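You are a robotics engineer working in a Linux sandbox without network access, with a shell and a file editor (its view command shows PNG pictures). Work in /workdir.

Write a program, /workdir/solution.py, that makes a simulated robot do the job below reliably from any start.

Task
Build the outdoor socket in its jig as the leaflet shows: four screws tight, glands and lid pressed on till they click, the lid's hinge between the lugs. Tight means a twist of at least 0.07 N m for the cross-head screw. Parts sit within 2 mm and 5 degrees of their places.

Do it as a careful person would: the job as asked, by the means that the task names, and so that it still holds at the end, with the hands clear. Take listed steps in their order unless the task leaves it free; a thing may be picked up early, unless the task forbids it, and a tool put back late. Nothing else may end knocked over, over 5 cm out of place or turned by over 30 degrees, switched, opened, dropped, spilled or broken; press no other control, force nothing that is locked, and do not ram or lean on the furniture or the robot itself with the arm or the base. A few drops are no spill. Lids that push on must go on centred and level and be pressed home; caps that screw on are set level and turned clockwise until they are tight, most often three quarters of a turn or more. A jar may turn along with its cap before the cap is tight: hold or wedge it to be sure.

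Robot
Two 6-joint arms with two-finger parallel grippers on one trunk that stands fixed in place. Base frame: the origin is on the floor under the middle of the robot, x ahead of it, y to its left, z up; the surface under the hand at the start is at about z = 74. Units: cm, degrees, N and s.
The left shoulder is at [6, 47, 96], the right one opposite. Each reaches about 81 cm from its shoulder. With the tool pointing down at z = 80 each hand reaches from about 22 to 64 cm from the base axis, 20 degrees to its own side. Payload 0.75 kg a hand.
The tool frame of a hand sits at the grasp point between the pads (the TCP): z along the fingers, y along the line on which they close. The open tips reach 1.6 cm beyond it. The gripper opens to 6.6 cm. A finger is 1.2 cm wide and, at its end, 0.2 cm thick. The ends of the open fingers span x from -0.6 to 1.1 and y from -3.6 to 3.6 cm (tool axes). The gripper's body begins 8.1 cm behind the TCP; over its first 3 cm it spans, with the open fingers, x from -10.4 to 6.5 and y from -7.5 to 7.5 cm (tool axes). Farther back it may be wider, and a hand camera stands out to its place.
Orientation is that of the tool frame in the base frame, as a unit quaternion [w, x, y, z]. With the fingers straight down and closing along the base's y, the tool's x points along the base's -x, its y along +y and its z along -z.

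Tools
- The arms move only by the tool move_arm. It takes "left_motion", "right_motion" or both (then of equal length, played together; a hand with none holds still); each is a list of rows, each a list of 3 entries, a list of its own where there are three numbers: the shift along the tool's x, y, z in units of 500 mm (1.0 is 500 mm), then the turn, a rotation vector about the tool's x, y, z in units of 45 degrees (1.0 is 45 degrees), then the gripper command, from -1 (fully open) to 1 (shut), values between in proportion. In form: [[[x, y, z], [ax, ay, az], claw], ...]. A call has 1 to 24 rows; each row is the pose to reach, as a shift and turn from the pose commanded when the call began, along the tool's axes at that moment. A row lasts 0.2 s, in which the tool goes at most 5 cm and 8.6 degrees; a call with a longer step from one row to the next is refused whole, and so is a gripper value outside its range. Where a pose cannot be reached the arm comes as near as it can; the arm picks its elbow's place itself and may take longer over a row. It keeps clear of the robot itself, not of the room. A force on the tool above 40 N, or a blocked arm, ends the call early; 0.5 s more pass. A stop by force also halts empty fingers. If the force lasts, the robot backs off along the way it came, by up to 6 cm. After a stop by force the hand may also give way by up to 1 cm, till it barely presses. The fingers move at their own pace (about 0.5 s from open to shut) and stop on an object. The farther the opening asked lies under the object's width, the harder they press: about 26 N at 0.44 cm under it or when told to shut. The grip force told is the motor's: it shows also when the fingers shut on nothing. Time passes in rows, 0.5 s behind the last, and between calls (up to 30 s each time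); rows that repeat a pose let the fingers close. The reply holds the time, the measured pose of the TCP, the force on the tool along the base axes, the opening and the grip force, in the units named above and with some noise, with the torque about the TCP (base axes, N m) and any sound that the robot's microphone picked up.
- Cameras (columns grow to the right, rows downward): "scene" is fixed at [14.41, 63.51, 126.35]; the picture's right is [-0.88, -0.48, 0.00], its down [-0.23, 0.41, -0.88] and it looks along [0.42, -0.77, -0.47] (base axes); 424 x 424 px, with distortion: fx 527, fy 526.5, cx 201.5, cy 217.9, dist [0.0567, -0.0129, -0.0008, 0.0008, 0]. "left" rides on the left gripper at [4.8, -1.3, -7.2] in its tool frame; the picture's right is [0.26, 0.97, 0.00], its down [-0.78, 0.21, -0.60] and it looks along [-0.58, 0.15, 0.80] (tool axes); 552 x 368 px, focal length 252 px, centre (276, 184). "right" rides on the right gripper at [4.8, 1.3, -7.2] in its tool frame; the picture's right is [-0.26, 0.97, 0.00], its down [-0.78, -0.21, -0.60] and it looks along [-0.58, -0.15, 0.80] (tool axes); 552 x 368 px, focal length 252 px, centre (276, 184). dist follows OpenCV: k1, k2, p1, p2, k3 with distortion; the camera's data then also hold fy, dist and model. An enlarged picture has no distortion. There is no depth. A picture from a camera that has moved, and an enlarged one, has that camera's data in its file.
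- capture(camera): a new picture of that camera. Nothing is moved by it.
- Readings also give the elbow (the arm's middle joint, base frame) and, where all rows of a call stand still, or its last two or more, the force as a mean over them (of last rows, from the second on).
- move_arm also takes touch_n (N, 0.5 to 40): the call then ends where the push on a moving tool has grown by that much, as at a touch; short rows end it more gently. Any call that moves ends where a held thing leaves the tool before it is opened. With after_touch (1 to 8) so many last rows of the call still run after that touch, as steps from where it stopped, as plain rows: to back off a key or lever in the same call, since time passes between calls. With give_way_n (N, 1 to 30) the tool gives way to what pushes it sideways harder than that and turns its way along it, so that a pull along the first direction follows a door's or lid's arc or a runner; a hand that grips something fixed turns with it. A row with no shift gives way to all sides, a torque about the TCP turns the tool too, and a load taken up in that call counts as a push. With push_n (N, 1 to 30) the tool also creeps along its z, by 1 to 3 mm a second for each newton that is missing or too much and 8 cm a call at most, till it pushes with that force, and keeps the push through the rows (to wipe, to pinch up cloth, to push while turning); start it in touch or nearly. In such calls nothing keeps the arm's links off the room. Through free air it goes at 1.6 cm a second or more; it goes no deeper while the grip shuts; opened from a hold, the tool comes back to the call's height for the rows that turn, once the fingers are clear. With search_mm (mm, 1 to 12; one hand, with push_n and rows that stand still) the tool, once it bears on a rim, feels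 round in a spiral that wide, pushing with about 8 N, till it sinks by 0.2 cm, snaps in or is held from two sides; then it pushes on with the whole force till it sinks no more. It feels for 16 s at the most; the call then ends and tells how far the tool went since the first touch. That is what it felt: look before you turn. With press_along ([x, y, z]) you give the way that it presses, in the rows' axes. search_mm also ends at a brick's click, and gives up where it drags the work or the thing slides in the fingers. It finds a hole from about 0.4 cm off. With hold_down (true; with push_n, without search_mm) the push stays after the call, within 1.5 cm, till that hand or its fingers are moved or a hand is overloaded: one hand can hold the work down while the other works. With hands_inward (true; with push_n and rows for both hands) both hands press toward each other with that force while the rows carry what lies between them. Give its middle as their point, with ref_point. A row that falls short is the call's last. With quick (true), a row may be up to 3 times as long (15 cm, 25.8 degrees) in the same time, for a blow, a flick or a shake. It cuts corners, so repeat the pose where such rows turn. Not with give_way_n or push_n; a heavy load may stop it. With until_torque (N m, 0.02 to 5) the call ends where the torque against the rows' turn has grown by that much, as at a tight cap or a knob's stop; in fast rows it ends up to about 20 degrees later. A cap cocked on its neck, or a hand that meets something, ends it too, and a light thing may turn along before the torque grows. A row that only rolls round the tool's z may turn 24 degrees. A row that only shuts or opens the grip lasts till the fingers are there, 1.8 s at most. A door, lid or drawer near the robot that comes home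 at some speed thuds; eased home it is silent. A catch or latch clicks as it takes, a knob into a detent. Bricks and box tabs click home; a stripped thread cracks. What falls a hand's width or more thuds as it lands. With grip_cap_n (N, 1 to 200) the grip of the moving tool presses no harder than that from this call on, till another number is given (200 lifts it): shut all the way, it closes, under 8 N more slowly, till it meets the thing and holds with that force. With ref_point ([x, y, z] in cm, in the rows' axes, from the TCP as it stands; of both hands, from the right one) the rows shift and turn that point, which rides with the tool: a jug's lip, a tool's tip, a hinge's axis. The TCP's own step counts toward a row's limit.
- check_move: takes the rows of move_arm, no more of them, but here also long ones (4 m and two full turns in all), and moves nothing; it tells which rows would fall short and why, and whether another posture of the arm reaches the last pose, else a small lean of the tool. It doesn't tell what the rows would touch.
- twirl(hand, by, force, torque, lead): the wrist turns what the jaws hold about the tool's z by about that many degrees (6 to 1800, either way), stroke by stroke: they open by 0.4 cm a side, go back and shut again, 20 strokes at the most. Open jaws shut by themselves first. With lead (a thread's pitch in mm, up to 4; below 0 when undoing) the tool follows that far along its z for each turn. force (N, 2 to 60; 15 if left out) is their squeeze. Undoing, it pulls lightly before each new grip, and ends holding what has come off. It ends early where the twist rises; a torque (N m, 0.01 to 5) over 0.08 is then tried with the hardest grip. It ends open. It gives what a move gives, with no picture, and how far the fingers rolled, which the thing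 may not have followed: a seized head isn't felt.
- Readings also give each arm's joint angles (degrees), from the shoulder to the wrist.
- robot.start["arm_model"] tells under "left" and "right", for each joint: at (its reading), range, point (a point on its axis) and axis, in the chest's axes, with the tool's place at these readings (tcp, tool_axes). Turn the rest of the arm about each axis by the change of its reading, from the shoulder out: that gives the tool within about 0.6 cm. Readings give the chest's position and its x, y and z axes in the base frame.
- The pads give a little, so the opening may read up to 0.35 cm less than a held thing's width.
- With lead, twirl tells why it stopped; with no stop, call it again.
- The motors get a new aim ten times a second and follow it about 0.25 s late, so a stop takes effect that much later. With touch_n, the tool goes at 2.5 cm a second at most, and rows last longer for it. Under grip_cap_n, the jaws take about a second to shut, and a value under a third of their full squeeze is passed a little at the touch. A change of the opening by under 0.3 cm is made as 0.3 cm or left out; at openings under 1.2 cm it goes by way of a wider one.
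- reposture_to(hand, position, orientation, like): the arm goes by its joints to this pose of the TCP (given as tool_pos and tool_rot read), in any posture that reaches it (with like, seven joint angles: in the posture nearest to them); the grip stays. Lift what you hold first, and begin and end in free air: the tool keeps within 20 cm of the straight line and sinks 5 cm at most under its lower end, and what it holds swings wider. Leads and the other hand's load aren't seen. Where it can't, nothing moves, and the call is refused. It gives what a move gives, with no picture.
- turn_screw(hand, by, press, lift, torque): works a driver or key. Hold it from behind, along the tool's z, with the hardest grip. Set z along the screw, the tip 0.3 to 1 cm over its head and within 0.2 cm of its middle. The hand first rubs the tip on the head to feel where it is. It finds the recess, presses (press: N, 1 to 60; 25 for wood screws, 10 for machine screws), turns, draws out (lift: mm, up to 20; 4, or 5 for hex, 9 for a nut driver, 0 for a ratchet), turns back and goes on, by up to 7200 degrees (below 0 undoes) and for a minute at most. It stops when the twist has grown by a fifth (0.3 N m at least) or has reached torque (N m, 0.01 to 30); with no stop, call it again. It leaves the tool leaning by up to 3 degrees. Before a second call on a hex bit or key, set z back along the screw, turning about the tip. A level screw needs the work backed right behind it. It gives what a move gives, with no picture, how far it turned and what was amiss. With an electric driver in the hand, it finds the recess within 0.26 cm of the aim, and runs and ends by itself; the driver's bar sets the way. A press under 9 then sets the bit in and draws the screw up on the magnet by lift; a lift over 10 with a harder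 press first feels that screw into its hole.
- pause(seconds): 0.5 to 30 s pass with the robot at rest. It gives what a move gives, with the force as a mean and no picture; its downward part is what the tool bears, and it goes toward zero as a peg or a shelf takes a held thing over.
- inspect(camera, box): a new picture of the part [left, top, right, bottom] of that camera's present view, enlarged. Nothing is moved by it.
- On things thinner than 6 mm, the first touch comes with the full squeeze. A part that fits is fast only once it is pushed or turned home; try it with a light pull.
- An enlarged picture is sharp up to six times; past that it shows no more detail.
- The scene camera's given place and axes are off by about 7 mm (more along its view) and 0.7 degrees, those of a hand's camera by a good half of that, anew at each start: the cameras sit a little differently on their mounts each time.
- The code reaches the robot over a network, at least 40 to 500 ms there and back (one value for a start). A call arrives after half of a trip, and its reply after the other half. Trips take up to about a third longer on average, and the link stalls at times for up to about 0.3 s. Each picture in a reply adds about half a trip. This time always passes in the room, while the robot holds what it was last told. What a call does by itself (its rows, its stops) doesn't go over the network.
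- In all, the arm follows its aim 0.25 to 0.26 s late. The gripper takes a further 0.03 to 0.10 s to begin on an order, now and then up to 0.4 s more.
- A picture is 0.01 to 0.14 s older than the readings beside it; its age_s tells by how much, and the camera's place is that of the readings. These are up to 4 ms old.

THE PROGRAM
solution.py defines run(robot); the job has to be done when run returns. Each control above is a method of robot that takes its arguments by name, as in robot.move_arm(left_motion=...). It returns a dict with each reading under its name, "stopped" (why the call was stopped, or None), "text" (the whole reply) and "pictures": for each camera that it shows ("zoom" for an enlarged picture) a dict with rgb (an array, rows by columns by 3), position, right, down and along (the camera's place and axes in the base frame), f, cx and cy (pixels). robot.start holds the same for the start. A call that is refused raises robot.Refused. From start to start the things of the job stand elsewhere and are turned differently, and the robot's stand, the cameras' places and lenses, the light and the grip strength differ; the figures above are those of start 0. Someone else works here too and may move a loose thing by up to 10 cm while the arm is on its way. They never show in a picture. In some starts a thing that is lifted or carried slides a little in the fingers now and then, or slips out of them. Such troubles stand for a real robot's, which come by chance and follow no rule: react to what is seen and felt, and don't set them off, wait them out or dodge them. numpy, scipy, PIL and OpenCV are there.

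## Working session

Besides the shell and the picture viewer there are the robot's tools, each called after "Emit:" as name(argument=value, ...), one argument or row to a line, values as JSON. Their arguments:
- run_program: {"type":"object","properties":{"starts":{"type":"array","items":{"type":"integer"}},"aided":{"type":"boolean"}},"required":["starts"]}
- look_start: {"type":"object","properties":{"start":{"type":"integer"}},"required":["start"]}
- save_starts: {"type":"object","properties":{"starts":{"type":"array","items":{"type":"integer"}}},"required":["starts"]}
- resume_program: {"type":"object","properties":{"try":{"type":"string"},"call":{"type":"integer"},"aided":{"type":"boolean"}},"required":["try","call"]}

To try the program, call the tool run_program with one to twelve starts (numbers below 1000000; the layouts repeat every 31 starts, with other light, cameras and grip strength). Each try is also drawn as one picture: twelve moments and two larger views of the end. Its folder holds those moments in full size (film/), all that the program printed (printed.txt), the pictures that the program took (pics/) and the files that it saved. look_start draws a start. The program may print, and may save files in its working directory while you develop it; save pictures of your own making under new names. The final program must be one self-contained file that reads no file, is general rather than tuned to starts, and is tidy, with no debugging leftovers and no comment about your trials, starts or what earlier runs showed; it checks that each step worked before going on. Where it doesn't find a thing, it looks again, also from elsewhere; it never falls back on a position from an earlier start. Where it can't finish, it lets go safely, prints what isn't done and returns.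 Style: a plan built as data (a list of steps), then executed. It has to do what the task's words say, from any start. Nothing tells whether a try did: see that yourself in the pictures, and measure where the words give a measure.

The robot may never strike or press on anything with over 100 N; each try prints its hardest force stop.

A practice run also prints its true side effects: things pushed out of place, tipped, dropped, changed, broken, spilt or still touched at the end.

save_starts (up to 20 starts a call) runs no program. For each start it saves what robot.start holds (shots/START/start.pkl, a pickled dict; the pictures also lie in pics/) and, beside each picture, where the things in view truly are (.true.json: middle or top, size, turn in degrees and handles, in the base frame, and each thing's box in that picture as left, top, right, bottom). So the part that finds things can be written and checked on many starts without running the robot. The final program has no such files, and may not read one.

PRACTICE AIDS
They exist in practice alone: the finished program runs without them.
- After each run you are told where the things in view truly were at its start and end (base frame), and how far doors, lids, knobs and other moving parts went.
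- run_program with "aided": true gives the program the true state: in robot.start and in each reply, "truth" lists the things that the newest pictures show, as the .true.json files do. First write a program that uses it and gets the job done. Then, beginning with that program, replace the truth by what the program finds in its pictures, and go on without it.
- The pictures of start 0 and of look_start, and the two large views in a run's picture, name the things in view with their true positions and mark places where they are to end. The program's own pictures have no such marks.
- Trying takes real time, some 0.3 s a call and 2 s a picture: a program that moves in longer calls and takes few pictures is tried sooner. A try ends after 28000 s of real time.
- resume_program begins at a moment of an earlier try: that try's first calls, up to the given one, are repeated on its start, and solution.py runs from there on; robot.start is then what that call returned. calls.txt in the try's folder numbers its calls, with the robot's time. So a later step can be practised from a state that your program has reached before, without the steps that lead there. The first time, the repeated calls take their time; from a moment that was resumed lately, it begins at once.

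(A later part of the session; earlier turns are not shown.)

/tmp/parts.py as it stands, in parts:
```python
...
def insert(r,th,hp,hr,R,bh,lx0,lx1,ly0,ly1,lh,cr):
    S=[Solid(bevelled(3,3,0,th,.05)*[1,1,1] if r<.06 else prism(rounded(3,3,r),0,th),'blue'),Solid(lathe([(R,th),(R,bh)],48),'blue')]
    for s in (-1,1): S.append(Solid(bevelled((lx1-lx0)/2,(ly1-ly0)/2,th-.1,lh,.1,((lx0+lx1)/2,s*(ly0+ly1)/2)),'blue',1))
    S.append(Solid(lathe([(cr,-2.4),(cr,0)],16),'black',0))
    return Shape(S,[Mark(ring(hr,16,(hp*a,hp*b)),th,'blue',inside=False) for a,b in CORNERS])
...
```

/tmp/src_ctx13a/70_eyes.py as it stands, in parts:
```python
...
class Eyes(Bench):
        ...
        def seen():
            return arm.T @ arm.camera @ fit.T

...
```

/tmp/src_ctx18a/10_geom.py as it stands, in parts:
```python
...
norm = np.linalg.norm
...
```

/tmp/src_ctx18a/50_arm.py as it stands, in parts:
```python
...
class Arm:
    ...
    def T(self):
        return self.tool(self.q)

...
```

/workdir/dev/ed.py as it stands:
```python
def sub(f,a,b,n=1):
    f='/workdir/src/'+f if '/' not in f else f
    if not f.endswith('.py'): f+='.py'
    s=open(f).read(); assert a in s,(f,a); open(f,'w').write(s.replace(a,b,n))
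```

```bash
cd /workdir && cat src/50_arm.py src/83_driver.py
```

```text
# ---------------------------------------------------------------- the arms

class Trouble(Exception):
    """A step did not go as it should."""


class Slipped(Trouble):
    """What the hand held has left it."""


OPEN = 6.6
TIP = np.array([0.375, 0, 1.6])          # between the fingers' ends, in the tool's frame
TOOL_AXES = np.array([[0.0, 0, 1], [0, 1, 0], [-1, 0, 0]])
# Joints: heading, upper arm's pitch, elbow's bend, forearm's roll, wrist's pitch, wrist's roll.
JOINT_LOW = np.array([-170, -175, 5, -175, -100, -175.0])
JOINT_HIGH = np.array([170, -9.2, 140, 175, 121, 175.0])
MARGINS = np.array([1, 1, 3, 2, 1, 2])                       # how much room to its limits each needs
EASY = np.array([0, -60, 60, 0, 60, 0.0])
FRICTION = np.array([0.35, 0.72, 0.5, 0.15, 0.2, 0.25])      # half of each joint's dead band
SAG = np.array([0, 0.65, -0.25, 0, 0.35, 0])                 # where each rests, from its aim
STIFFNESS = np.array([125.0, 440, 390, 100, 200, 60])        # N cm per degree
# How far the readings may be off: for each joint, for the shoulder's place, and for what is left over at the tool.
ERRORS = np.array([0.7, 0.6, 0.6, 2.0, 1.6, 2.5, 0.6, 0.6, 0.2, 0.06, 0.06, 0.06, 0.25, 0.25, 0.25])


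def about(axis, angle):
    c, s = math.cos(math.radians(angle)), math.sin(math.radians(angle))
    return np.array([[[1, 0, 0], [0, c, -s], [0, s, c]], [[c, 0, s], [0, 1, 0], [-s, 0, c]],
                     [[c, -s, 0], [s, c, 0], [0, 0, 1]]][axis])


class Arm:
    """One arm, steered by its joints so that their friction and softness can be made up for.

    The hand truly lies a little off the pose that the motors read.  A Kalman filter learns the
    `errors` behind that from what its camera sees.
    """

    def __init__(self, robot, side):
        self.robot, self.side = robot, side
        self.sign = 1 if side == 'right' else -1
        model = robot.start['arm_model'][side]
        points = np.array(model['point'])
        self.shoulder = points[1] + robot.start['chest position']
        self.upper, self.fore = norm(points[3] - points[1]), norm(points[5] - points[3])
        self.hand = norm(model['tcp'] - points[5])
        self.errors, self.covariance = np.zeros(len(ERRORS)), np.diag(ERRORS ** 2)
        self.held = self.grip = self.grasped = self.lifted = None
        self.heard = ''
        self.read(robot.start)
        self.lens = Picture(robot.start['pictures'][side])
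        self.camera = inv(self.reading) @ self.lens.T
        self.aim, self.sighted, self.claw = self.q.copy(), self.q, -1.0
        self.sag, self.way = SAG.copy(), np.zeros(6)

    # ---- kinematics

    def read(self, reply):
        w, x, y, z = reply[self.side + '_tool_rot']
        self.reading = pose(reply[self.side + '_tool_pos'], Rotation.from_quat([x, y, z, w]).as_matrix())
        wrist = np.array(reply[self.side + '_joint angles'][4:]) * (self.sign, 1, self.sign)
        self.q = min(self.postures(self.reading), key=lambda q: np.abs(wrap(q[3:] - wrist)).sum())
        self.width = reply[self.side + '_grip_width']
        self.force = np.array(reply.get(self.side + '_mean force', reply[self.side + '_wrist_force']))

    @property
    def T(self):
        return self.tool(self.q)

    def links(self, q):
        """The tool's pose as it would be read, and a point on each joint's axis with the axis."""
        base = about(2, q[0])
        elbow = self.shoulder + base @ about(1, q[1])[:, 0] * self.upper
        fore = base @ about(1, q[1] + q[2])
        wrist = elbow + fore[:, 0] * self.fore
        rolled = fore @ about(0, q[3])
        hand = rolled @ about(1, q[4]) @ about(0, q[5])
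        points = np.array([self.shoulder, self.shoulder, elbow, wrist, wrist, wrist])
        axes = np.array([Z, base[:, 1], base[:, 1], fore[:, 0], rolled[:, 1], hand[:, 0]])
        return pose(wrist + hand[:, 0] * self.hand, hand @ TOOL_AXES), points, axes

    def true_links(self, q):
        T, points, axes = self.links(q + self.errors[:6])
        return pose(self.errors[6:9]) @ T @ twist(self.errors[9:]), points + self.errors[6:9], axes

    def tool(self, q):
        return self.true_links(q)[0]

    def postures(self, reading):
        """The two sets of joint angles that give a reading, whether the joints allow them or not."""
        x, y, z = reading[:3, 3] - reading[:3, 2] * self.hand - self.shoulder
        c = (x * x + y * y + z * z - self.upper ** 2 - self.fore ** 2) / (2 * self.upper * self.fore)
        bend = math.acos(min(max(c, -1), 1))
        pitch = -math.atan2(z, math.hypot(x, y)) - math.atan2(
            self.fore * math.sin(bend), self.upper + self.fore * math.cos(bend))
        arm = [math.degrees(a) for a in (math.atan2(y, x), pitch, bend)]
        W = (about(2, arm[0]) @ about(1, arm[1] + arm[2])).T @ reading[:3, :3] @ TOOL_AXES.T
        a, b, c = np.degrees([math.atan2(W[1, 0], -W[2, 0]), math.acos(min(max(W[0, 0], -1), 1)),
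                              math.atan2(W[0, 1], W[0, 2])])
        return np.array([arm + [a, b, c], arm + [wrap(a + 180), -b, wrap(c + 180)]])

    def true_postures(self, T):
        return self.postures(pose(-self.errors[6:9]) @ T @ twist(-self.errors[9:])) - self.errors[:6]

    def solve(self, T, near=EASY, spare=0.0):
        """Joint angles for a tool pose, the wrist as near to `near` as may be; None if there are none."""
        both = self.true_postures(T)
        return min(both[self.leeway(both) > spare], key=lambda q: np.abs(q - near)[3:] @ (1, 1, 0.3), default=None)

    def nearest(self, T, q):
        """Joint angles near q for a tool pose; the hand leans a little about its fingers' ends if it must.  None if that fails."""
        def miss(p):
            return untwist(inv(T @ pose(TIP)) @ self.tool(p) @ pose(TIP)) * (1, 1, 1, 0.03, 0.03, 0.03)

        found = self.solve(T, q)
        if found is None or np.abs(found - q).max() > 40:
            low, high = JOINT_LOW + 0.2 * MARGINS, JOINT_HIGH - 0.2 * MARGINS
            found = least_squares(lambda p: np.r_[miss(p), 0.002 * (p - q)], np.clip(q, low + 0.01, high - 0.01), bounds=(low, high)).x
        return found if norm(miss(found)) < 0.3 else None

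    def through(self, poses, spare=0.0):
        """Joint angles for tool poses that lie near each other, all with the wrist bent the same way; None if there are none."""
        def strain(way):
            return np.abs(way[0] - EASY)[3:] @ (1, 1, 0.3) + 100 * max(3 - self.leeway(way).min(), 0)

        ways = np.stack([self.true_postures(T) for T in poses], 1)
        good = (self.leeway(ways).min(1) > spare) & (np.abs(ways - ways[:, :1]).max((1, 2)) < 45)
        return min(ways[good], key=strain, default=None)

    @staticmethod
    def leeway(q):
        return (np.minimum(q - JOINT_LOW, JOINT_HIGH - q) / MARGINS).min(-1)

    def line(self, T, step=1.0, q=None):
        """Joint angles along the straight way to a pose."""
        path = [self.q if q is None else q]
        start = self.tool(path[0])
        d = untwist(inv(start) @ T)
        count = int(np.ceil(max(norm(d[:3]) / step, norm(d[3:]) / (3 * step), 1e-3)))
        for k in range(1, count + 1):
            path.append(self.nearest(start @ twist(d * k / count), path[-1]))
            if path[-1] is None or np.abs(path[-1] - path[-2]).max() > 40:
                raise Trouble('the %s arm cannot go straight to where it should' % self.side)
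        return path[1:]

    def give(self, q, force, point):
        """How far the joints yield to a force that the tool exerts at a point of its frame."""
        T, points, axes = self.links(q)
        return np.sum(axes * np.cross(apply(T, point) - points, force), 1) / STIFFNESS

    @staticmethod
    def apart(a, b):
        return np.abs(a - b) @ (1, 1, 0.6, 0.3, 0.3, 0.2)

    def off(self, T, point=TIP):
        """From where a point of the tool would be at pose T to where it is."""
        return apply(self.T, point) - apply(T, point)

    # ---- errors of the readings

    def slopes(self, frame, q):
        """How each error shifts and turns a frame that rides with the tool, in that frame's own axes."""
        T, points, axes = self.true_links(q)
        turns = np.vstack([axes, np.zeros((6, 3)), T[:3, :3].T])
        shifts = np.radians(np.cross(turns, frame[:3, 3] - np.vstack([points, np.tile(T[:3, 3], (9, 1))])))
        shifts[6:12] = np.vstack([np.eye(3), T[:3, :3].T])
        return np.hstack([shifts @ frame[:3, :3], turns @ frame[:3, :3]]).T

    def doubt(self, frame, q=None):
        """Covariance of the pose in which the hand will find a frame of the room."""
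        H = self.slopes(frame, self.q if q is None else q)
        return H @ self.covariance @ H.T

    def age(self):
        """What is left over at the tool holds only near the posture in which it was seen."""
        kept = np.r_[np.full(9, 0.99995), np.full(6, 0.85 * math.exp(-self.apart(self.q, self.sighted) / 40))]
        self.covariance = self.covariance * np.outer(kept, kept) + np.diag((1 - kept ** 2) * ERRORS ** 2)
        self.errors, self.sighted = self.errors * kept, self.q

    def forget(self):
        self.covariance = self.covariance + np.diag(0.05 * ERRORS ** 2)

    def correct(self, seen, noise, known, loose, limit=60):
        """Learns from a thing that is `seen` in the tool's frame and `known` in the room, each with its covariance.

        Gives the thing's likeliest pose; None if the two differ by more than `limit` times their variance.
        """
        before, P = self.errors, self.covariance
        for _ in range(3):
            H = self.slopes(self.T @ seen, self.q)
            miss = untwist(inv(self.T @ seen) @ known) + H @ (self.errors - before)
            weight = inv(H @ P @ H.T + noise + loose)
            self.errors = before + P @ H.T @ weight @ miss
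        print('    chi %.1f' % (miss @ weight @ miss), miss.round(2), np.sqrt(np.diag(noise)).round(2), self.errors[:9].round(1))  # DEV
        if miss @ weight @ miss > limit:
            self.errors = before
            return None
        self.covariance = P - P @ H.T @ weight @ H @ P
        return known @ twist(-loose @ weight @ miss)

    # ---- moves

    def rows(self, aims):
        start = inv(self.links(self.aim)[0])
        steps = [untwist(start @ self.links(q)[0]) for q in aims]
        for last, d in zip(steps, steps[1:]):
            d[3:] = min(d[3:], d[3:] - 360 * unit(d[3:]), key=lambda turn: norm(turn - last[3:]))
        return {self.side + '_motion': [[(d[:3] / 50).tolist(), (d[3:] / 45).tolist(), float(self.claw)]
                                        for d in steps]}

    def allowed(self, path):
        """Whether the robot lets the arm along a path, which it is told most closely where the wrist is nearly straight."""
        length = np.cumsum([1 + 40 / (abs(q[4]) + 4) for q in path])
        marks = np.unique(np.searchsorted(length, np.linspace(0, length[-1], 25)[1:]))
        return 'short' not in self.robot.check_move(**self.rows([path[k] for k in marks]))['text']

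    def send(self, aims, rest=1, **options):
        """Has the motors run through these joint angles.  Tells why they stopped early, if so."""
        path = [self.aim]
        for q in aims:
            for pieces in itertools.count(1):
                piece = [path[-1] + (q - path[-1]) * k / pieces for k in range(pieces + 1)]
                tools = [self.links(p)[0] for p in piece]
                steps = np.array([untwist(inv(a) @ b) for a, b in zip(tools, tools[1:])])
                if norm(steps[:, :3], axis=1).max() < 4.5 and norm(steps[:, 3:], axis=1).max() < 8:
                    break
            path += piece[1:]
        path = path[1:] + path[-1:] * rest
        for part in np.array_split(path, (len(path) + 23) // 24):
            reply = self.robot.move_arm(**self.rows(part), **options)
            self.read(reply)
            self.aim = part[-1].copy()
            self.heard += reply['text']
            if reply['stopped']:
                self.aim = self.q.copy()
            if self.held and self.width < max(self.grasped - 0.6, self.grasped / 2):
                lost, self.held = self.held, None
                lost.T = self.T @ self.grip
                lost.lose(fallen=True)
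                raise Slipped('the %s slipped out of the fingers' % lost.name)
            if reply['stopped']:
                return reply['stopped']
            if 'out of reach' in reply['text']:
                self.reset()
                raise Trouble('the %s arm fell short of a pose' % self.side)
        return None

    def reset(self):
        """Makes the pose that is commanded the one that is read."""
        x, y, z, w = Rotation.from_matrix(self.reading[:3, :3]).as_quat()
        self.aim = self.q.copy()
        with contextlib.suppress(self.robot.Refused):
            self.read(self.robot.reposture_to(hand=self.side, position=self.reading[:3, 3].tolist(),
                                              orientation=[w, x, y, z]))

    def follow(self, path, learn=0.6, rest=1, **options):
        """Runs the joints along a path, each aimed ahead by its friction and its sag."""
        start, last, aims = self.q, self.q, []
        way = np.where(np.abs(path[-1] - start) > 0.05, np.sign(path[-1] - start), 0)
        for k, q in enumerate(path):
            moving = np.abs(q - last) > 0.25
            way = np.where(moving, np.sign(q - last), way)
            last = np.where(moving, q, last)
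            aims += [p + way * FRICTION - self.sag for p in ([start, q] if k == 0 else [q])]
        stopped = self.send(aims, rest, **options)
        if not stopped:
            moved = np.abs(np.array(path) - start).max(0) > 0.3
            self.sag += learn * np.clip(self.q - path[-1], -1.5, 1.5) * moved
        self.way = way
        return stopped

    def go(self, T, step=1.0, **options):
        """Goes straight to a pose.  A load can make the arm trail so far that it counts as blocked: it then goes on slower."""
        for slowness in (1, 2, 4):
            stopped = self.follow(self.line(T, step / slowness), **options)
            if not stopped:
                return
            if 'blocked' not in stopped:
                break
        raise Trouble('the %s arm was stopped: %s' % (self.side, stopped))

    def settle(self, T, way=-Z, point=TIP, within=0.08, depth=0.2, tries=6):
        """Comes to rest at T with every joint last turned as it will turn when going on along `way`.

        Tells whether a point of the tool got to `within` of its place across that way, and to `depth` along it.
        """
        q = self.line(T)[-1]
        back = self.line(pose(-way * 0.7) @ T, q=q)[-1] - q
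        back = np.where(back < 0, -1, 1) * np.maximum(np.abs(back), 0.4)
        for attempt in range(tries):
            lead = self.line(self.tool(q + back))
            stopped = self.follow(lead + [q + back * k for k in (1, 0.65, 0.35, 0.15, 0)], learn=max(0.8 / (1 + attempt / 2), 0.3), rest=2)
            if stopped:
                raise Trouble('the %s arm was stopped: %s' % (self.side, stopped))
            if self.near(T, way, point, within, depth):
                return True
        return False

    def near(self, T, way, point, within, depth):
        off = self.off(T, point)
        return norm(np.cross(off, way)) < within and abs(off @ way) < depth

    def feel(self, T, way, beyond, point=TIP, force=3.0, step=0.2):
        """Goes on along `way` to T and `beyond`, in steps, till it meets that force.  Gives how far short of T it is."""
        short, free = -self.off(T, point) @ way, self.force
        for left in np.arange(short - step, -beyond - step, -step):
            q = self.line(pose(-way * left) @ T)[-1]
            self.way = np.where(np.abs(q - self.q) > 0.5, np.sign(q - self.q), self.way)
            stopped = self.send([q + self.way * FRICTION - self.sag], rest=2)
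            short = -self.off(T, point) @ way
            print('   feel left %.2f short %.2f' % (left, short), self.off(T, point).round(2), (self.force - free).round(1))  # DEV
            if stopped or (free - self.force) @ way > force or short - left > 0.6 + force / 12:
                break
        return short

    def wriggle(self, T, way, point, strokes, depth, tries=1):
        """Bears on toward T, beyond what the tool touches, to one side after another.  Tells whether it got to `depth` of T.

        With several `tries` for a stroke, each is aimed farther by what friction has held the tool back.
        """
        lag = np.zeros(3)
        for stroke in strokes:
            for _ in range(tries):
                aim = pose(stroke + lag) @ T
                if self.solve(aim) is not None:
                    self.go(aim, learn=0, rest=2)
                off = self.off(T, point)
                print('   wriggle', np.round(stroke, 2), lag.round(2), off.round(2), self.force.round(1))  # DEV
                if -off @ way < depth:
                    return True
                miss = np.cross(way, np.cross(stroke - off, way))
                if tries > 1 and norm(miss) > 0.08:
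                    lag = np.clip(lag + np.clip(miss, -0.25, 0.25), -0.8, 0.8)
                else:
                    break
            lag = lag / 2
        return False

    def push(self, forces, point=TIP, T=None, rest=3):
        """Exerts these forces in turn at a point of the tool, which stays at T or where it is."""
        q = self.q if T is None else self.line(T)[-1]
        loads = [self.give(q, force, point) for force in forces]
        return self.send([q - self.sag + d + np.clip(2 * d, -0.7 * FRICTION, 0.7 * FRICTION) for d in loads], rest)

    def jaws(self, opening, squeeze=200):
        """Sets the opening; 0 shuts the fingers with at most that force."""
        self.claw = float(np.clip(1 - 2 * opening / OPEN, -1, 1))
        for _ in range(4):
            before = self.width
            self.send([self.aim], rest=4, grip_cap_n=squeeze)
            if abs(self.width - opening) < 0.15 or abs(self.width - before) < 0.05:
                break

# ---------------------------------------------------------------- the electric driver

DRIVER_GRIPS = [Grip(4.2, 6.0, z, heading, 82, True, 0.4, 0, z / 10 + abs(heading) / 5)
                for z in (15.5, 17, 18.5) for heading in (0, -4, 4, -8, 8, -12, 12)]
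DRIVER_WEIGHT = 4.0
RAKE_TILTS = (0, 15, -15)


class Driving(Hands):
    """Works the electric driver.  The hand holds it from the side, so that its camera sees the bit."""

    def comfort(self, arm, poses, opening, obstacles):
        """How much room the joints and the hand have in these tool poses; below 0 if they will not do."""
        way = arm.through(poses)
        if way is None:
            return -9.0
        return min(min(3.0, (arm.leeway(q) - 2) / 4, (abs(q[4]) - 15) / 8, self.room(self.balls(arm, q, opening, False), obstacles))
                   for q in way)

    def take_driver(self, height=0.0):
        """Takes the driver out of its block, holding it at least so far from its tip."""
        driver = self.driver

        def poses(grip):
            T = driver.T @ grip.T
            return [T @ pose(-Z * 7), T, pose(Z * 8.5) @ T]

        def merit(arm, grip):
            return self.comfort(arm, poses(grip), grip.opening, self.placed(driver)) - grip.cost

        self.search([driver])
        driver.put(driver.T @ turned(Z * 180 * (driver.T[0, 0] < 0)))      # its two sides look much alike
        arm = min(self.arms, key=lambda arm: norm(arm.shoulder - driver.middle))
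        ways = [grip for grip in DRIVER_GRIPS if grip.T[2, 3] > height]
        grip = max(ways, key=lambda grip: merit(arm, grip))
        self.open_hand(arm, grip.opening)
        self.travel(arm, *poses(grip))
        if not self.locate(arm, driver, 1.0, 16):
            self.park(arm)
            driver.hold([(self.block, pose(Z * BORE_DEPTH))])
            driver.put(None)
            raise Trouble('the driver is not where it was')
        grip = max(ways, key=lambda grip: merit(arm, grip))
        driver.hold([])
        for back in (5, 3.2):
            arm.go(driver.T @ grip.T @ pose(-Z * back), rest=2)
            self.locate(arm, driver, 0.2)
        T = driver.T @ grip.T
        arm.settle(T, T[:3, 2], within=0.12, depth=0.12)
        tool = arm.T
        arm.jaws(0)
        arm.held, arm.grip, arm.grasped = driver, inv(tool) @ driver.T, arm.width
        arm.sag += arm.give(arm.q, -Z * DRIVER_WEIGHT, TIP)
        arm.go(pose(Z * 8.5) @ tool, step=0.5, rest=2)
        self.regard(arm, 0.3, 5)
        return arm

    def stance(self, arm, tip, stroke=np.zeros(3), headings=range(-80, 81, 10), tilts=(0,)):
        """The driver's pose with its bit at that point in which the arm has most room, also after a stroke; and that room."""
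        def rated(heading, tilt):
            T = flat(*tip, heading) @ turned(Y * tilt)
            poses = [pose(shift) @ T @ inv(arm.grip) for shift in (Z * 3, Z * 0, stroke)]
            skew = 1.5 * ((heading - np.median(headings)) / np.ptp(headings)) ** 2 + abs(tilt) / 100
            return T, self.comfort(arm, poses, arm.width, obstacles) - skew

        obstacles = self.placed()
        return max(itertools.starmap(rated, itertools.product(headings, tilts)), key=lambda way: way[1])

    @staticmethod
    def behind(part, way):
        """Where the bit comes down to push a part that way."""
        points = apply(part.T, part.shape.points)
        tip = part.middle + way * (((points - part.middle) @ way).min() - 0.8)
        return np.r_[tip[:2], part.heights.min() + min(np.ptp(part.heights) / 5, 0.35)]

    def slides(self, part, shift, margin):
        """Whether the bit gets behind a part to push it by that shift, and it soon has a margin to all things on its way."""
        obstacles = self.placed(part)
        points = [apply(pose(shift * k) @ part.T, part.spots) + Z * 0.3 for k in np.linspace(0, 1, 10)]
        gaps = [self.room(np.c_[p, np.zeros(len(p))], obstacles, False) for p in points]
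        bit = self.behind(part, unit(shift)) + np.outer(np.arange(0.5, 9, 0.5), Z)
        return (all(gap > min(gaps[0] - 0.05 + 0.15 * k * margin, max(margin, 0.25)) for k, gap in enumerate(gaps)) and
                self.room(np.c_[bit, np.zeros(len(bit))], obstacles) > 0.35)

    def clearing(self, arm, part):
        """The nearest place where a hand gets at a part from many sides, and to which it can slide straight."""
        def reached(shift):
            tips = [self.behind(part, unit(shift)) + shift * k for k in (0, 1, 0.5)]
            return all(self.stance(arm, tip, unit(shift) * 2, tilts=RAKE_TILTS)[1] > 0.3 for tip in tips)

        def sides(shift):
            T = flat(*(part.middle + shift)[:2], TABLE + min(np.ptp(part.heights) * 0.8, 3.6))
            return len({heading for heading, grip in probes for arm in self.arms
                        if self.risk(arm, part, grip, T, obstacles) < 1.8})

        obstacles, raised = self.placed(part), part.heights.min() > TABLE + 0.5
        probes = [(heading, grip) for heading in range(-90, 91, 15) for grip in grips(0, OPEN, 0, (heading,), (22, 36, 48))]
        for margin, enough in ((0.25 if raised else 1.0, 5), (0, 5), (0, 1)):
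            for shift in (np.r_[way, 0] * far for far in range(3, 28, 2) for way in ring(1, 24)):
                if self.slides(part, shift, margin) and sides(shift) >= enough and reached(shift):
                    return part.middle + shift
        part.lose()
        raise Trouble('there is no room to move the %s to' % part.name)

    def rake(self, part):
        """Pushes a part along with the driver's bit, stroke by stroke, to where a hand reaches it."""
        def stroke():
            way = (goal - part.middle) * (1, 1, 0)
            return self.behind(part, unit(way)), unit(way) * min(norm(way) + 1, 4.2)

        arm = self.holder(self.driver) or self.take_driver(18)
        goal, part.fallen, part.askew = self.clearing(arm, part), True, True
        for _ in range(20):
            if norm((goal - part.middle)[:2]) < 1.5:
                return
            if not self.slides(part, (goal - part.middle) * (1, 1, 0), 0):
                goal = self.clearing(arm, part)
            T, comfort = self.stance(arm, *stroke(), tilts=RAKE_TILTS)
            if comfort < -0.2:
                raise Trouble('the driver does not get behind the ' + part.name)
            self.travel(arm, pose(Z * 3) @ T @ inv(arm.grip), T @ inv(arm.grip), margin=1.0)
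            self.regard(arm)
            before = part.middle
            if not self.locate(arm, part, 1.0, 16) and self.in_view(arm, part, arm.T) > 0.7:
                part.lose()
                raise Trouble('the %s does not show' % part.name)
            goal = goal + part.middle - before
            tip, shift = stroke()
            tool = pose(tip, T) @ inv(arm.grip)
            for step in (Z * 3, Z * 0, shift, shift * 0.85, shift * 0.85 + Z * 3):
                arm.go(pose(step) @ tool, step=0.4)
            part.T = pose(shift * 0.6) @ part.T
            if part.heights.min() > TABLE + 0.5 or not self.locate(arm, part, 2.0, 56):
                part.lose()
                self.search([part])
                if self.plan(part):
                    return
```

```bash
cd /workdir && cat dev/tail.py dev/full.py dev/stress.py dev/mk.py dev/ed.py
```

```text
# ================================================================ DEV
import pickle, base64, zlib
np.set_printoptions(suppress=True, linewidth=200, precision=2)
import builtins
_out = open('dev.txt', 'w')
def print(*a, **k):
    builtins.print(*a, **k, file=_out, flush=True)
    if str(a[0]).startswith(('TROUBLE', 'ALL DONE', 'CRASH')): builtins.print(*a)
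class Counted:
    def __init__(s, robot, n=0):
        s._r, s.n, s.pics, s.truth, s.clock = robot, n, 0, None, 0
        s.start = robot.start
    def __getattr__(s, k):
        f = getattr(s._r, k)
        if k == 'Refused': return f
        def g(**a):
            s.n += 1
            r = f(**a)
            if k == 'inspect': s.pics += 1
            s.truth = r.get('truth', s.truth); s.clock = r.get('clock', s.clock)
            if k == 'check_move' and 'short' in r['text']: print('  [%d] CHECK' % s.n, r['text'][:400])
            if 'out of reach' in r['text']: print('  [%d] SHORT' % s.n, [l for l in r['text'].split('\n') if 'out of reach' in l])
            if r.get('stopped'): print('  [%d] STOPPED' % s.n, r['stopped'])
            for l in r['text'].split('\n'):
                if any(w in l.lower() for w in ('sound', 'snap', 'click', 'thud', 'crack', 'heard', 'microphone')): print('  [%d] ' % s.n, l[:200])
            return r
        return g
LOG = []
_match = Eyes.match
def _m(self, arm, pic, thing, guesses, reach, prior):
    fit = _match(self, arm, pic, thing, guesses, reach, prior)
    if pic.f > arm.lens.f * 1.001 or len(guesses) < 4:
        W = arm.T @ arm.camera @ fit.T; g = min(guesses, key=lambda g: norm(rotvec(inv(g) @ W)))
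        print('  [%d p%d] %s sees %s %.2f n%d reach %.1f d' % (self.robot.n, self.robot.pics, arm.side[0], thing.name, fit.score, fit.count, reach), (W - g)[:3, 3], rotvec(W @ inv(g)).round(1))
        names = {id(t.shape): t.name for t in self.things}
        LOG.append(dict(n=self.robot.n, p=self.robot.pics, side=arm.side, name=thing.name, holds=[(h.name, T) for h, T in thing.holds], T=fit.T, score=fit.score, guesses=guesses, reach=reach, prior=prior,
                        others=[(names.get(id(s), round(arm.width, 2)), T) for s, T in self.around(arm, thing, guesses[0])],
                        cam=arm.T @ arm.camera, camera=arm.camera, q=arm.q, truth=self.robot.truth, errors=arm.errors.copy(), P=arm.covariance, info=fit.info, count=fit.count, evidence=fit.evidence))
    return fit
Eyes.match = _m
def traced(cls, name, show):
    f = getattr(cls, name)
    def g(self, *a, **k):
        r = f(self, *a, **k); print('[%d] %s' % (self.robot.n, name), show(self, r, *a, **k)); return r
    setattr(cls, name, g)
traced(Driving, 'clearing', lambda s, r, a, p: (p.T[:3, 3], r))
traced(Hands, 'plan', lambda s, r, p, *a: r and (p.name, a[:1], r[0].side, r[1].lean, apply(r[1].T, TIP), 'F' if r[1].flipped else 'n', r[2][:2, 3], round(yaw_of(r[2])), (r[2] @ r[1].T)[:3, 2], r[3]))
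traced(Hands, 'pick', lambda s, r, arm, p, g: (r, arm.width, None if not r else untwist(g.T @ arm.grip)))
traced(Arm, 'jaws', lambda s, r, o, *a: (o, s.width))
traced(Arm, 'settle', lambda s, r, T, *a, **k: (s.off(T), rotvec(s.T @ inv(T))))
SET = []
_follow = Arm.follow
def _f(self, path, learn=0.6, rest=1, **o):
    sag, q0 = self.sag.copy(), self.q
    r = _follow(self, path, learn, rest, **o)
    if learn != 0.6: SET.append(dict(n=self.robot.n, side=self.side, path=path[-5:], q0=q0, q=self.q, sag=sag, way=self.way, off=self.off(self.tool(path[-1])), held=self.held and self.held.name))
    return r
Arm.follow = _f
def dump(b):
    idx = lambda t: None if t is None else b.things.index(t)
    return dict(n=b.robot.n, pics=b.robot.pics, start={k: v for k, v in b.robot.start.items()},
                arms=[{k: (idx(v) if k == 'held' else v) for k, v in a.__dict__.items() if k not in ('robot', 'lens')} for a in b.arms],
                things=[dict({k: v for k, v in t.__dict__.items() if k in ('T', 'fixed', 'height', 'done', 'fallen', 'last_seen', 'askew', 'losses')}, holds=[(idx(h), T) for h, T in t.holds]) for t in b.things],
                extra=getattr(b, 'extra', None), home=getattr(b, 'home', None))
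def mark(b, name):
    d = dump(b); st = d['start'] = {k: v for k, v in d['start'].items() if k != 'truth'}
    st['pictures'] = {k: {kk: (vv[:1, :1] * 0 if kk == 'rgb' else vv) for kk, vv in v.items()} for k, v in st['pictures'].items()}
    pickle.dump(d, open('at_%s.pkl' % name, 'wb')); print('MARK', name, 'call', b.robot.n, 'clock', b.robot.clock)
def begin(cls, robot, state):
    if state is None:
        b = cls(Counted(robot)); b.extra = None; return b
    d = pickle.loads(zlib.decompress(base64.b64decode(state)))
    r = Counted(robot, d['n']); r.start = d['start']
    for v in r.start['pictures'].values(): v['rgb'] = np.zeros((368, 552, 3), np.uint8)
    b = cls(r); b.extra = d['extra']; b.home = d.get('home')
    for a, s in zip(b.arms, d['arms']):
        a.__dict__.update(s); a.held = None if s['held'] is None else b.things[s['held']]
    for t, s in zip(b.things, d['things']):
        t.__dict__.update(s); t.hold([(b.things[i], T) for i, T in s['holds']])
    return b
def tru(b, name):
    for t in b.robot.truth or []:
        if name in t['name']: print('  TRUTH', t['name'], t['centre'], 'yaw', wrap(t.get('yaw', 0) + 90), 'tilt', t.get('tilt'))
def run(robot):
    b = begin(Job, robot, STATE)
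    try: experiment(b)
    except Trouble as e: print('TROUBLE', e)
    except Exception:
        import traceback; print('CRASH', traceback.format_exc()[-700:])
    finally:
        pickle.dump(LOG, open('log.pkl', 'wb')); pickle.dump(SET, open('set.pkl', 'wb')); mark(b, 'end'); print(('.' * 99 + '\n') * 0, end='')
def again(f, *a, n=3):
    for k in range(n):
        try: return f(*a)
        except Slipped as e: print('SLIP', e)
    raise Trouble('slips')
def near_truth(b, name, p):
    c=[t for t in b.robot.truth or [] if name in t['name']]
    if c:
        t=min(c,key=lambda x:norm(np.subtract(x['centre'][:2],p[:2]))); print('  TRUTH', t['name'], t.get('pivot',t['centre']), 'yaw', t.get('yaw',t.get('now')), 'tilt', t.get('tilt'), t.get('foot_top_z','')); return t
def experiment(b):
    import time,traceback
    for k,(task,step,*args) in enumerate(make_plan(b)):
        if k<(b.extra or 0): continue
        b.extra=k; mark(b,'s%d'%k); print('STEP',k,task); t0=time.process_time()
        for attempt in range(7):
            try: step(*args); break
            except (Trouble,b.robot.Refused) as e: print('TROUBLE in',k,task,':',e)
        else: b.give_up(); return
        print('CPU %.0f'%(time.process_time()-t0))
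    print('ALL DONE')
# drops parts on purpose, to try the recovery.  Header: SEED, MOST, ODDS, LATE (share of drops that come over the seat), UPTO, CAP
class Capped(Exception): pass
def experiment(b):
    import time,traceback,collections
    rng=np.random.default_rng(int(abs(b.robot.start['left_wrist_force'][0])*1000+b.robot.start['left_tool_pos'][0]*100+b.robot.start['right_tool_pos'][2]*1e4)+SEED)
    drops=collections.Counter(); _send=Arm.send; _pick=Hands.pick; _bring=Job.bring; began=[0]
    kind=lambda part: part.name.split()[-1] if 'screw' not in part.name else 'screw'
    def pick(self,arm,part,grip):
        arm.fuse=None
        r=_pick(self,arm,part,grip)
        if r and drops[part.name]<MOST and rng.random()<ODDS.get(kind(part),0):
            arm.fuse=int(rng.integers(0,22))
        return r
    def drop(self,aims,k,**o):
        part,claw,self.fuse=self.held,self.claw,None; drops[part.name]+=1
        _send(self,aims[:k+1],0)
        self.held=None; self.claw=float(np.clip(1-2*(self.width+0.7)/OPEN,-1,1))
        print('DROP',part.name,(self.T@self.grip)[:3,3])
        _send(self,aims[k:k+4],1); self.claw=claw; _send(self,[self.aim],3)
        part.T=self.T@self.grip; part.lose(True); raise Slipped('dropped '+part.name)
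    def bring(self,part):
        arm,grip,seat=r=_bring(self,part)
        if drops[part.name]<MOST and rng.random()<LATE.get(kind(part),0):
            d=SPREAD.get(kind(part),3); T=pose(np.r_[rng.uniform(-d,d,2),rng.uniform(1.5,4)])@arm.T@arm.grip@turned(rng.uniform(-1,1,3)*(10,10,20))@inv(arm.grip)
            if arm.solve(T,arm.q) is not None: arm.go(T,rest=2)
            drop(arm,[arm.aim]*4,0)
        return r
    def send(self,aims,rest=1,**o):
        if b.robot.n-began[0]>CAP: raise Capped()
        if self.held and self.held is not b.driver and getattr(self,'fuse',None) is not None and len(aims)>1:
            if self.fuse<len(aims): drop(self,aims,self.fuse)
            self.fuse-=len(aims)
        return _send(self,aims,rest,**o)
    Arm.send=send; Hands.pick=pick; Job.bring=bring
    for k,(task,step,*args) in enumerate(make_plan(b)):
        if k<(b.extra or 0) or 13<=k<=17 or k>UPTO: continue
        b.extra=k; mark(b,'s%d'%k); print('STEP',k,task); t0=time.process_time(); began[0]=b.robot.n
        for attempt in range(7):
            try: step(*args); break
            except (Trouble,b.robot.Refused) as e: print('TROUBLE in' if 'dropped' not in str(e) else 'trouble in',k,task,':',e)
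            except Capped: print('TROUBLE: capped in',k); return
            if time.process_time()-t0>CAP*1.5: print('TROUBLE: slow in',k); return
        else: print('TROUBLE: gave up; drops',sum(drops.values())); return
        print('CPU %.0f'%(time.process_time()-t0))
    print('ALL DONE; drops',sum(drops.values()))
# usage: mk.py experiment.py [RUN_START mark]
import sys,glob,base64,zlib,pickle
s=''.join(open(f).read() for f in sorted(glob.glob('/workdir/src/[1-8]*.py')))+open('/workdir/dev/tail.py').read()+open(sys.argv[1]).read()
st=None
if len(sys.argv)>2:
    f=sorted(glob.glob('/workdir/runs/%s*/at_%s.pkl'%(sys.argv[2],sys.argv[3])),key=len)[0]; raw=open(f,'rb').read(); st=base64.b64encode(zlib.compress(raw)).decode(); print(f,'call',pickle.loads(raw)['n'])
open('/workdir/solution.py','w').write(s+'\nSTATE=%r\n'%st)
compile(open('/workdir/solution.py').read(),'s','exec')
def sub(f,a,b,n=1):
    f='/workdir/src/'+f if '/' not in f else f
    if not f.endswith('.py'): f+='.py'
    s=open(f).read(); assert a in s,(f,a); open(f,'w').write(s.replace(a,b,n))
```

```bash
cd /workdir && export OMP_NUM_THREADS=1 OPENBLAS_NUM_THREADS=1 && rm -rf /tmp/src_ctx19a && cp -r src /tmp/src_ctx19a && python3 - <<'E'
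import sys; sys.path.insert(0,'dev')
from ed import sub
sub('70_eyes','''        if not thing.period:                   # screws and holes are too small to show their distance
            place = eye + (now[:3, 3] - eye) * (thing.T[2, 3] - eye[2]) / (now[2, 3] - eye[2])
''','''        if not thing.period:                   # screws and holes are too small to show their distance but roughly
            raised = thing.fallen and not (thing.fixed or thing.tumbled) and norm(seen[:3, 3]) < 8 and now[2, 3] > thing.T[2, 3] + 0.3
            place = now[:3, 3] if raised else eye + (now[:3, 3] - eye) * (thing.T[2, 3] - eye[2]) / (now[2, 3] - eye[2])
''')
E
python3 dev/mk.py dev/full.py 070_start190 s11; awk "/^STEP 11 /,/^STEP 12 /" runs/070_start190/dev.txt | grep -v "chi \|feel\|settle\|jaws\|line up\|MARK\|doubt\|wriggle" | cut -c1-190 | head -50
```

```text
/workdir/runs/070_start190/at_s11.pkl call 579
STEP 11 stand screw 3 in its hole
[579] plan ('screw 3', (False,), 'right', 36, array([ 0. , -0. , -0.4]), 'n', array([48.19, -2.31]), 83, array([ 0.59,  0.  , -0.81]), True)
  [584 p154] r sees stand 0.92 n280 reach 1.3 d [ 0.12  0.14 -0.01] [-0.5  0.5 -0.5]
  [585 p155] r sees screw 3 0.77 n125 reach 0.7 d [-0.01 -0.07  0.  ] [0.1 0.1 0. ]
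  [587 p156] r sees screw 3 0.81 n146 reach 0.4 d [-0.02 -0.01 -0.  ] [-0.   0.2 -0. ]
  [592 p157] r sees screw 3 0.93 n185 reach 0.3 d [-0.02 -0.    0.07] [-0.3  0.2 -0.2]
[592] pick (True, 0.81, array([-0.02,  0.01,  0.04, -0.33,  0.02, -0.27]))
  [594] STOPPED stopped in row 8 (right hand): the held thing left the tool; the commanded pose is now the measured one
TROUBLE in 11 stand screw 3 in its hole : the screw 3 slipped out of the fingers
  [599 p158] r sees jig 0.75 n1465 reach 0.5 d [0.14 0.12 0.11] [ 0.4 -0.3 -0.2]
  [601 p160] r sees screw 3 0.35 n91 reach 1.3 d [0.55 0.51 0.51] [0.6 0.2 4.7]
  [601 p160] r sees screw 3 0.29 n87 reach 1.3 d [0.54 0.72 0.75] [ 1.9 -0.5 -1.2]
  [601 p160] r sees screw 3 0.00 n0 reach 1.3 d [ 0.25  4.98 -3.34] [-0.4 -0.9 -3.6]
  [601 p160] r sees screw 3 0.37 n121 reach 1.3 d [ 0.79 -1.8   3.68] [-6.  11.6  1.4]
  [602 p161] r sees screw 3 0.38 n121 reach 1.3 d [ 0.36 -0.62  0.09] [ 0.5  0.3 -4. ]
  [602 p161] r sees screw 3 0.78 n93 reach 1.3 d [-0.17 -0.08  0.05] [-1.1 -0.5 -1.3]
  [603 p162] r sees screw 3 0.37 n81 reach 1.3 d [0.92 0.38 0.14] [-1.   0.   4.7]
  [603 p162] r sees screw 3 0.32 n73 reach 1.3 d [ 1.02 -0.37 -0.28] [ 1.7  0.  -2.3]
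  [603 p162] r sees screw 3 1.00 n29 reach 1.3 d [1.03 0.   0.14] [-5.6  1.4 -0.1]
  [603 p162] r sees screw 3 0.51 n113 reach 1.3 d [ 1.06 -2.05  3.62] [-11.   -0.9  -1.3]
  [604 p163] r sees screw 3 0.21 n86 reach 1.3 d [-0.37  1.12  0.56] [ 0.2 -0.  -1.9]
  [604 p163] r sees screw 3 0.08 n83 reach 1.3 d [-0.37 -0.96 -0.55] [0.  0.  0.7]
  [604 p163] r sees screw 3 0.40 n91 reach 1.3 d [ 0.58 -1.76  0.44] [-1.5 -7.4 -8.1]
  [604 p163] r sees screw 3 0.18 n123 reach 1.3 d [-0.1  -0.8   3.11] [-1.1  4.4 -2.1]
  [605 p164] r sees screw 3 0.00 n0 reach 1.3 d [-0.32 -0.69 -0.79] [-2.1  0.7  0.3]
  [605 p164] r sees screw 3 0.28 n23 reach 1.3 d [ 1.44 -0.77 -0.43] [ 0.1  0.2 -1. ]
  [605 p164] r sees screw 3 0.33 n122 reach 1.3 d [-1.36 -0.12  0.57] [ 5.5  2.6 -0.3]
  [605 p164] r sees screw 3 0.00 n0 reach 1.3 d [ 1.72  1.62 -3.14] [4.4 1.5 0.4]
[605] plan ('screw 3', (False,), 'right', 22, array([ 0. ,  0. , -0.4]), 'n', array([48.19, -2.31]), 15, array([ 0.37,  0.05, -0.93]), True)
  [610 p165] r sees screw 3 0.71 n150 reach 1.3 d [0.08 0.05 1.01] [-0.3 -0.6 -0.1]
  [612 p166] r sees screw 3 0.62 n186 reach 0.4 d [-0.29  0.06  0.34] [-1.1  2.  -0. ]
  [614 p167] r sees screw 3 0.62 n192 reach 0.4 d [-0.4   0.16  0.42] [ 0.4  1.5 -0. ]
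  [620 p168] r sees screw 3 0.77 n187 reach 0.3 d [-0.87 -0.06  0.65] [8.4 2.2 0.5]
[620] pick (True, 0.55, array([-0.89, -0.06,  0.62,  8.33,  2.27,  0.58]))
  [624 p169] r sees jig 0.63 n1084 reach 0.3 d [ 0.01 -0.06 -0.02] [ 0.  -0.7  0.1]
  [625 p170] r sees screw hole 0.64 n76 reach 0.3 d [-0.02 -0.04 -0.01] [-0. -0. -0.]
  [626 p171] r sees screw 3 0.82 n177 reach 0.2 d [-0.09  0.08  0.12] [-1.7  0.8  0.2]
  [627 p172] r sees screw hole 0.64 n75 reach 0.1 d [-0.01 -0.01 -0.01] [-0. -0. -0.]
  [631 p173] r sees screw 3 0.81 n173 reach 0.2 d [-0.01  0.01  0.02] [-0.2  0.4  0.1]
  [632 p174] r sees screw hole 0.00 n0 reach 0.2 d [ 0.05 -0.01 -0.05] [0. 0. 0.]
  [634 p175] r sees screw 3 0.79 n174 reach 0.2 d [-0.02 -0.    0.01] [ 0.1 -0.3  0.1]
  [635 p176] r sees screw hole 0.00 n0 reach 0.2 d [ 0.02 -0.03 -0.06] [-0. -0. -0.]
  [646 p177] r sees screw 3 0.79 n174 reach 0.2 d [-0.02  0.02  0.01] [ 0.  -0.9  0.1]
  [647 p178] r sees screw hole 0.00 n0 reach 0.2 d [ 0.04 -0.04 -0.06] [ 0.  0. -0.]
  [650 p179] r sees screw 3 0.76 n173 reach 0.2 d [-0.03 -0.01  0.02] [ 0.3 -0.4  0.1]
  [651 p180] r sees screw hole 0.00 n0 reach 0.2 d [ 0.09 -0.06 -0.09] [0.1 0.  0. ]
  [663 p181] r sees screw 3 0.79 n174 reach 0.2 d [-0.01  0.    0.02] [0.1 0.3 0.1]
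  [664 p182] r sees screw hole 0.53 n42 reach 0.2 d [-0.01 -0.08 -0.  ] [-0.1  0.   0. ]
  [670 p183] r sees screw 3 0.81 n177 reach 0.2 d [-0.05  0.01  0.02] [-0.3 -0.6  0.1]
  [671 p184] r sees screw hole 0.55 n79 reach 0.2 d [-0.   -0.05  0.05] [-0.  -0.3  0. ]
```

Emit:
resume_program(
  try="070_start190",
  call=579,
  aided=true,
)

```text
start 190: the program ran to its end; ended at 1357 s after 295 calls; force stops 0; side effects: none; picture: runs/071_start190/film.png
truly, at the start (base frame, cm): large socket box middle [52.3, 10.6, 76.5], turned -4.0 degrees; terminal strip middle [60.8, 14.6, 74.7], turned 46.0 degrees; large gasket middle [44.7, 27.9, 75.4], turned -123.0 degrees; large socket insert middle [27.0, 1.4, 76.2], turned -141.0 degrees; large cable gland middle [50.1, -25.2, 75.5], turned 99.0 degrees; large cable gland middle [51.3, -32.3, 75.5], turned 99.0 degrees; cross-head screw middle [45.7, -24.1, 75.2], turned 99.0 degrees; cross-head screw middle [46.3, -27.7, 75.2], turned 99.0 degrees; cross-head screw middle [46.9, -31.2, 75.2], turned 99.0 degrees; cross-head screw middle [47.5, -34.8, 75.2], turned 99.0 degrees; large socket lid middle [56.2, 23.9, 74.6], turned -90.0 degrees; electric cross screwdriver middle [59.7, -19.4, 89.9], turned -88.0 degrees; way bar (green end pushed in: it drives in; red: o middle [59.3, -19.4, 84.8], slid to 0.5 (shut -0.5, open 0.5); cross screwdriver middle [60.1, -27.8, 84.1], turned -88.0 degrees; screw stand middle [48.8, -29.2, 74.6], turned -81.0 degrees; electric cross screwdriver shaft middle [59.8, -19.4, 79.5], turned to -0.0 degrees (shut 0.0, open 360.0)
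truly, at the end (base frame, cm): large socket box middle [50.4, -5.0, 77.9], turned -91.0 degrees; terminal strip middle [50.4, -5.0, 76.4], turned -1.0 degrees; large gasket middle [50.4, -5.0, 80.5], turned 89.0 degrees; large socket insert middle [50.5, -5.0, 79.9], turned -91.0 degrees; large cable gland middle [50.4, -1.7, 77.3], turned 179.0 degrees; large cable gland middle [50.3, -8.2, 77.3], turned -1.0 degrees; cross-head screw middle [52.7, -2.7, 80.4], turned -142.0 degrees; cross-head screw middle [52.6, -7.3, 80.4], turned -88.0 degrees; cross-head screw middle [48.1, -2.7, 80.4], turned 6.0 degrees; cross-head screw middle [48.1, -7.2, 80.4], turned -89.0 degrees; large socket lid middle [50.4, -5.0, 81.6], turned -91.0 degrees; spring clip middle [45.4, 43.4, 77.7], turned -90.0 degrees; gasket rest middle [44.6, 28.0, 74.6], turned -123.0 degrees; electric cross screwdriver middle [59.6, -19.3, 89.9], turned -74.0 degrees; spring clip middle [45.4, 47.8, 77.7], turned -90.0 degrees; screw stand middle [48.9, -29.1, 74.6], turned -82.0 degrees
truly, parts that move: way bar (green end pushed in: it drives in; red: o slides from -5 (shut) to 5 (open) mm: 5 at the start, 5 to 5 on the way, 5 at the end; electric cross screwdriver shaft turns from 0 (shut) to 360 (open) degrees: -0 at the start, -9562.5 to 0.3 on the way, -9562.5 at the end
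ALL DONE
```

```bash
cd /workdir && export OMP_NUM_THREADS=1 OPENBLAS_NUM_THREADS=1 && grep -n "TROUBLE\|STOPPED" runs/071_start190/dev.txt | cut -c1-160; python3 dev/screwstat.py 70 71 | tail -8; python3 dev/mk.py dev/full.py
```

```text
0 45 0.91
1 5 0.8
2 1 0.0
3 1 0.0
4 1 0.0
5 1 0.0
6 1 0.0
7 1 0.0
```

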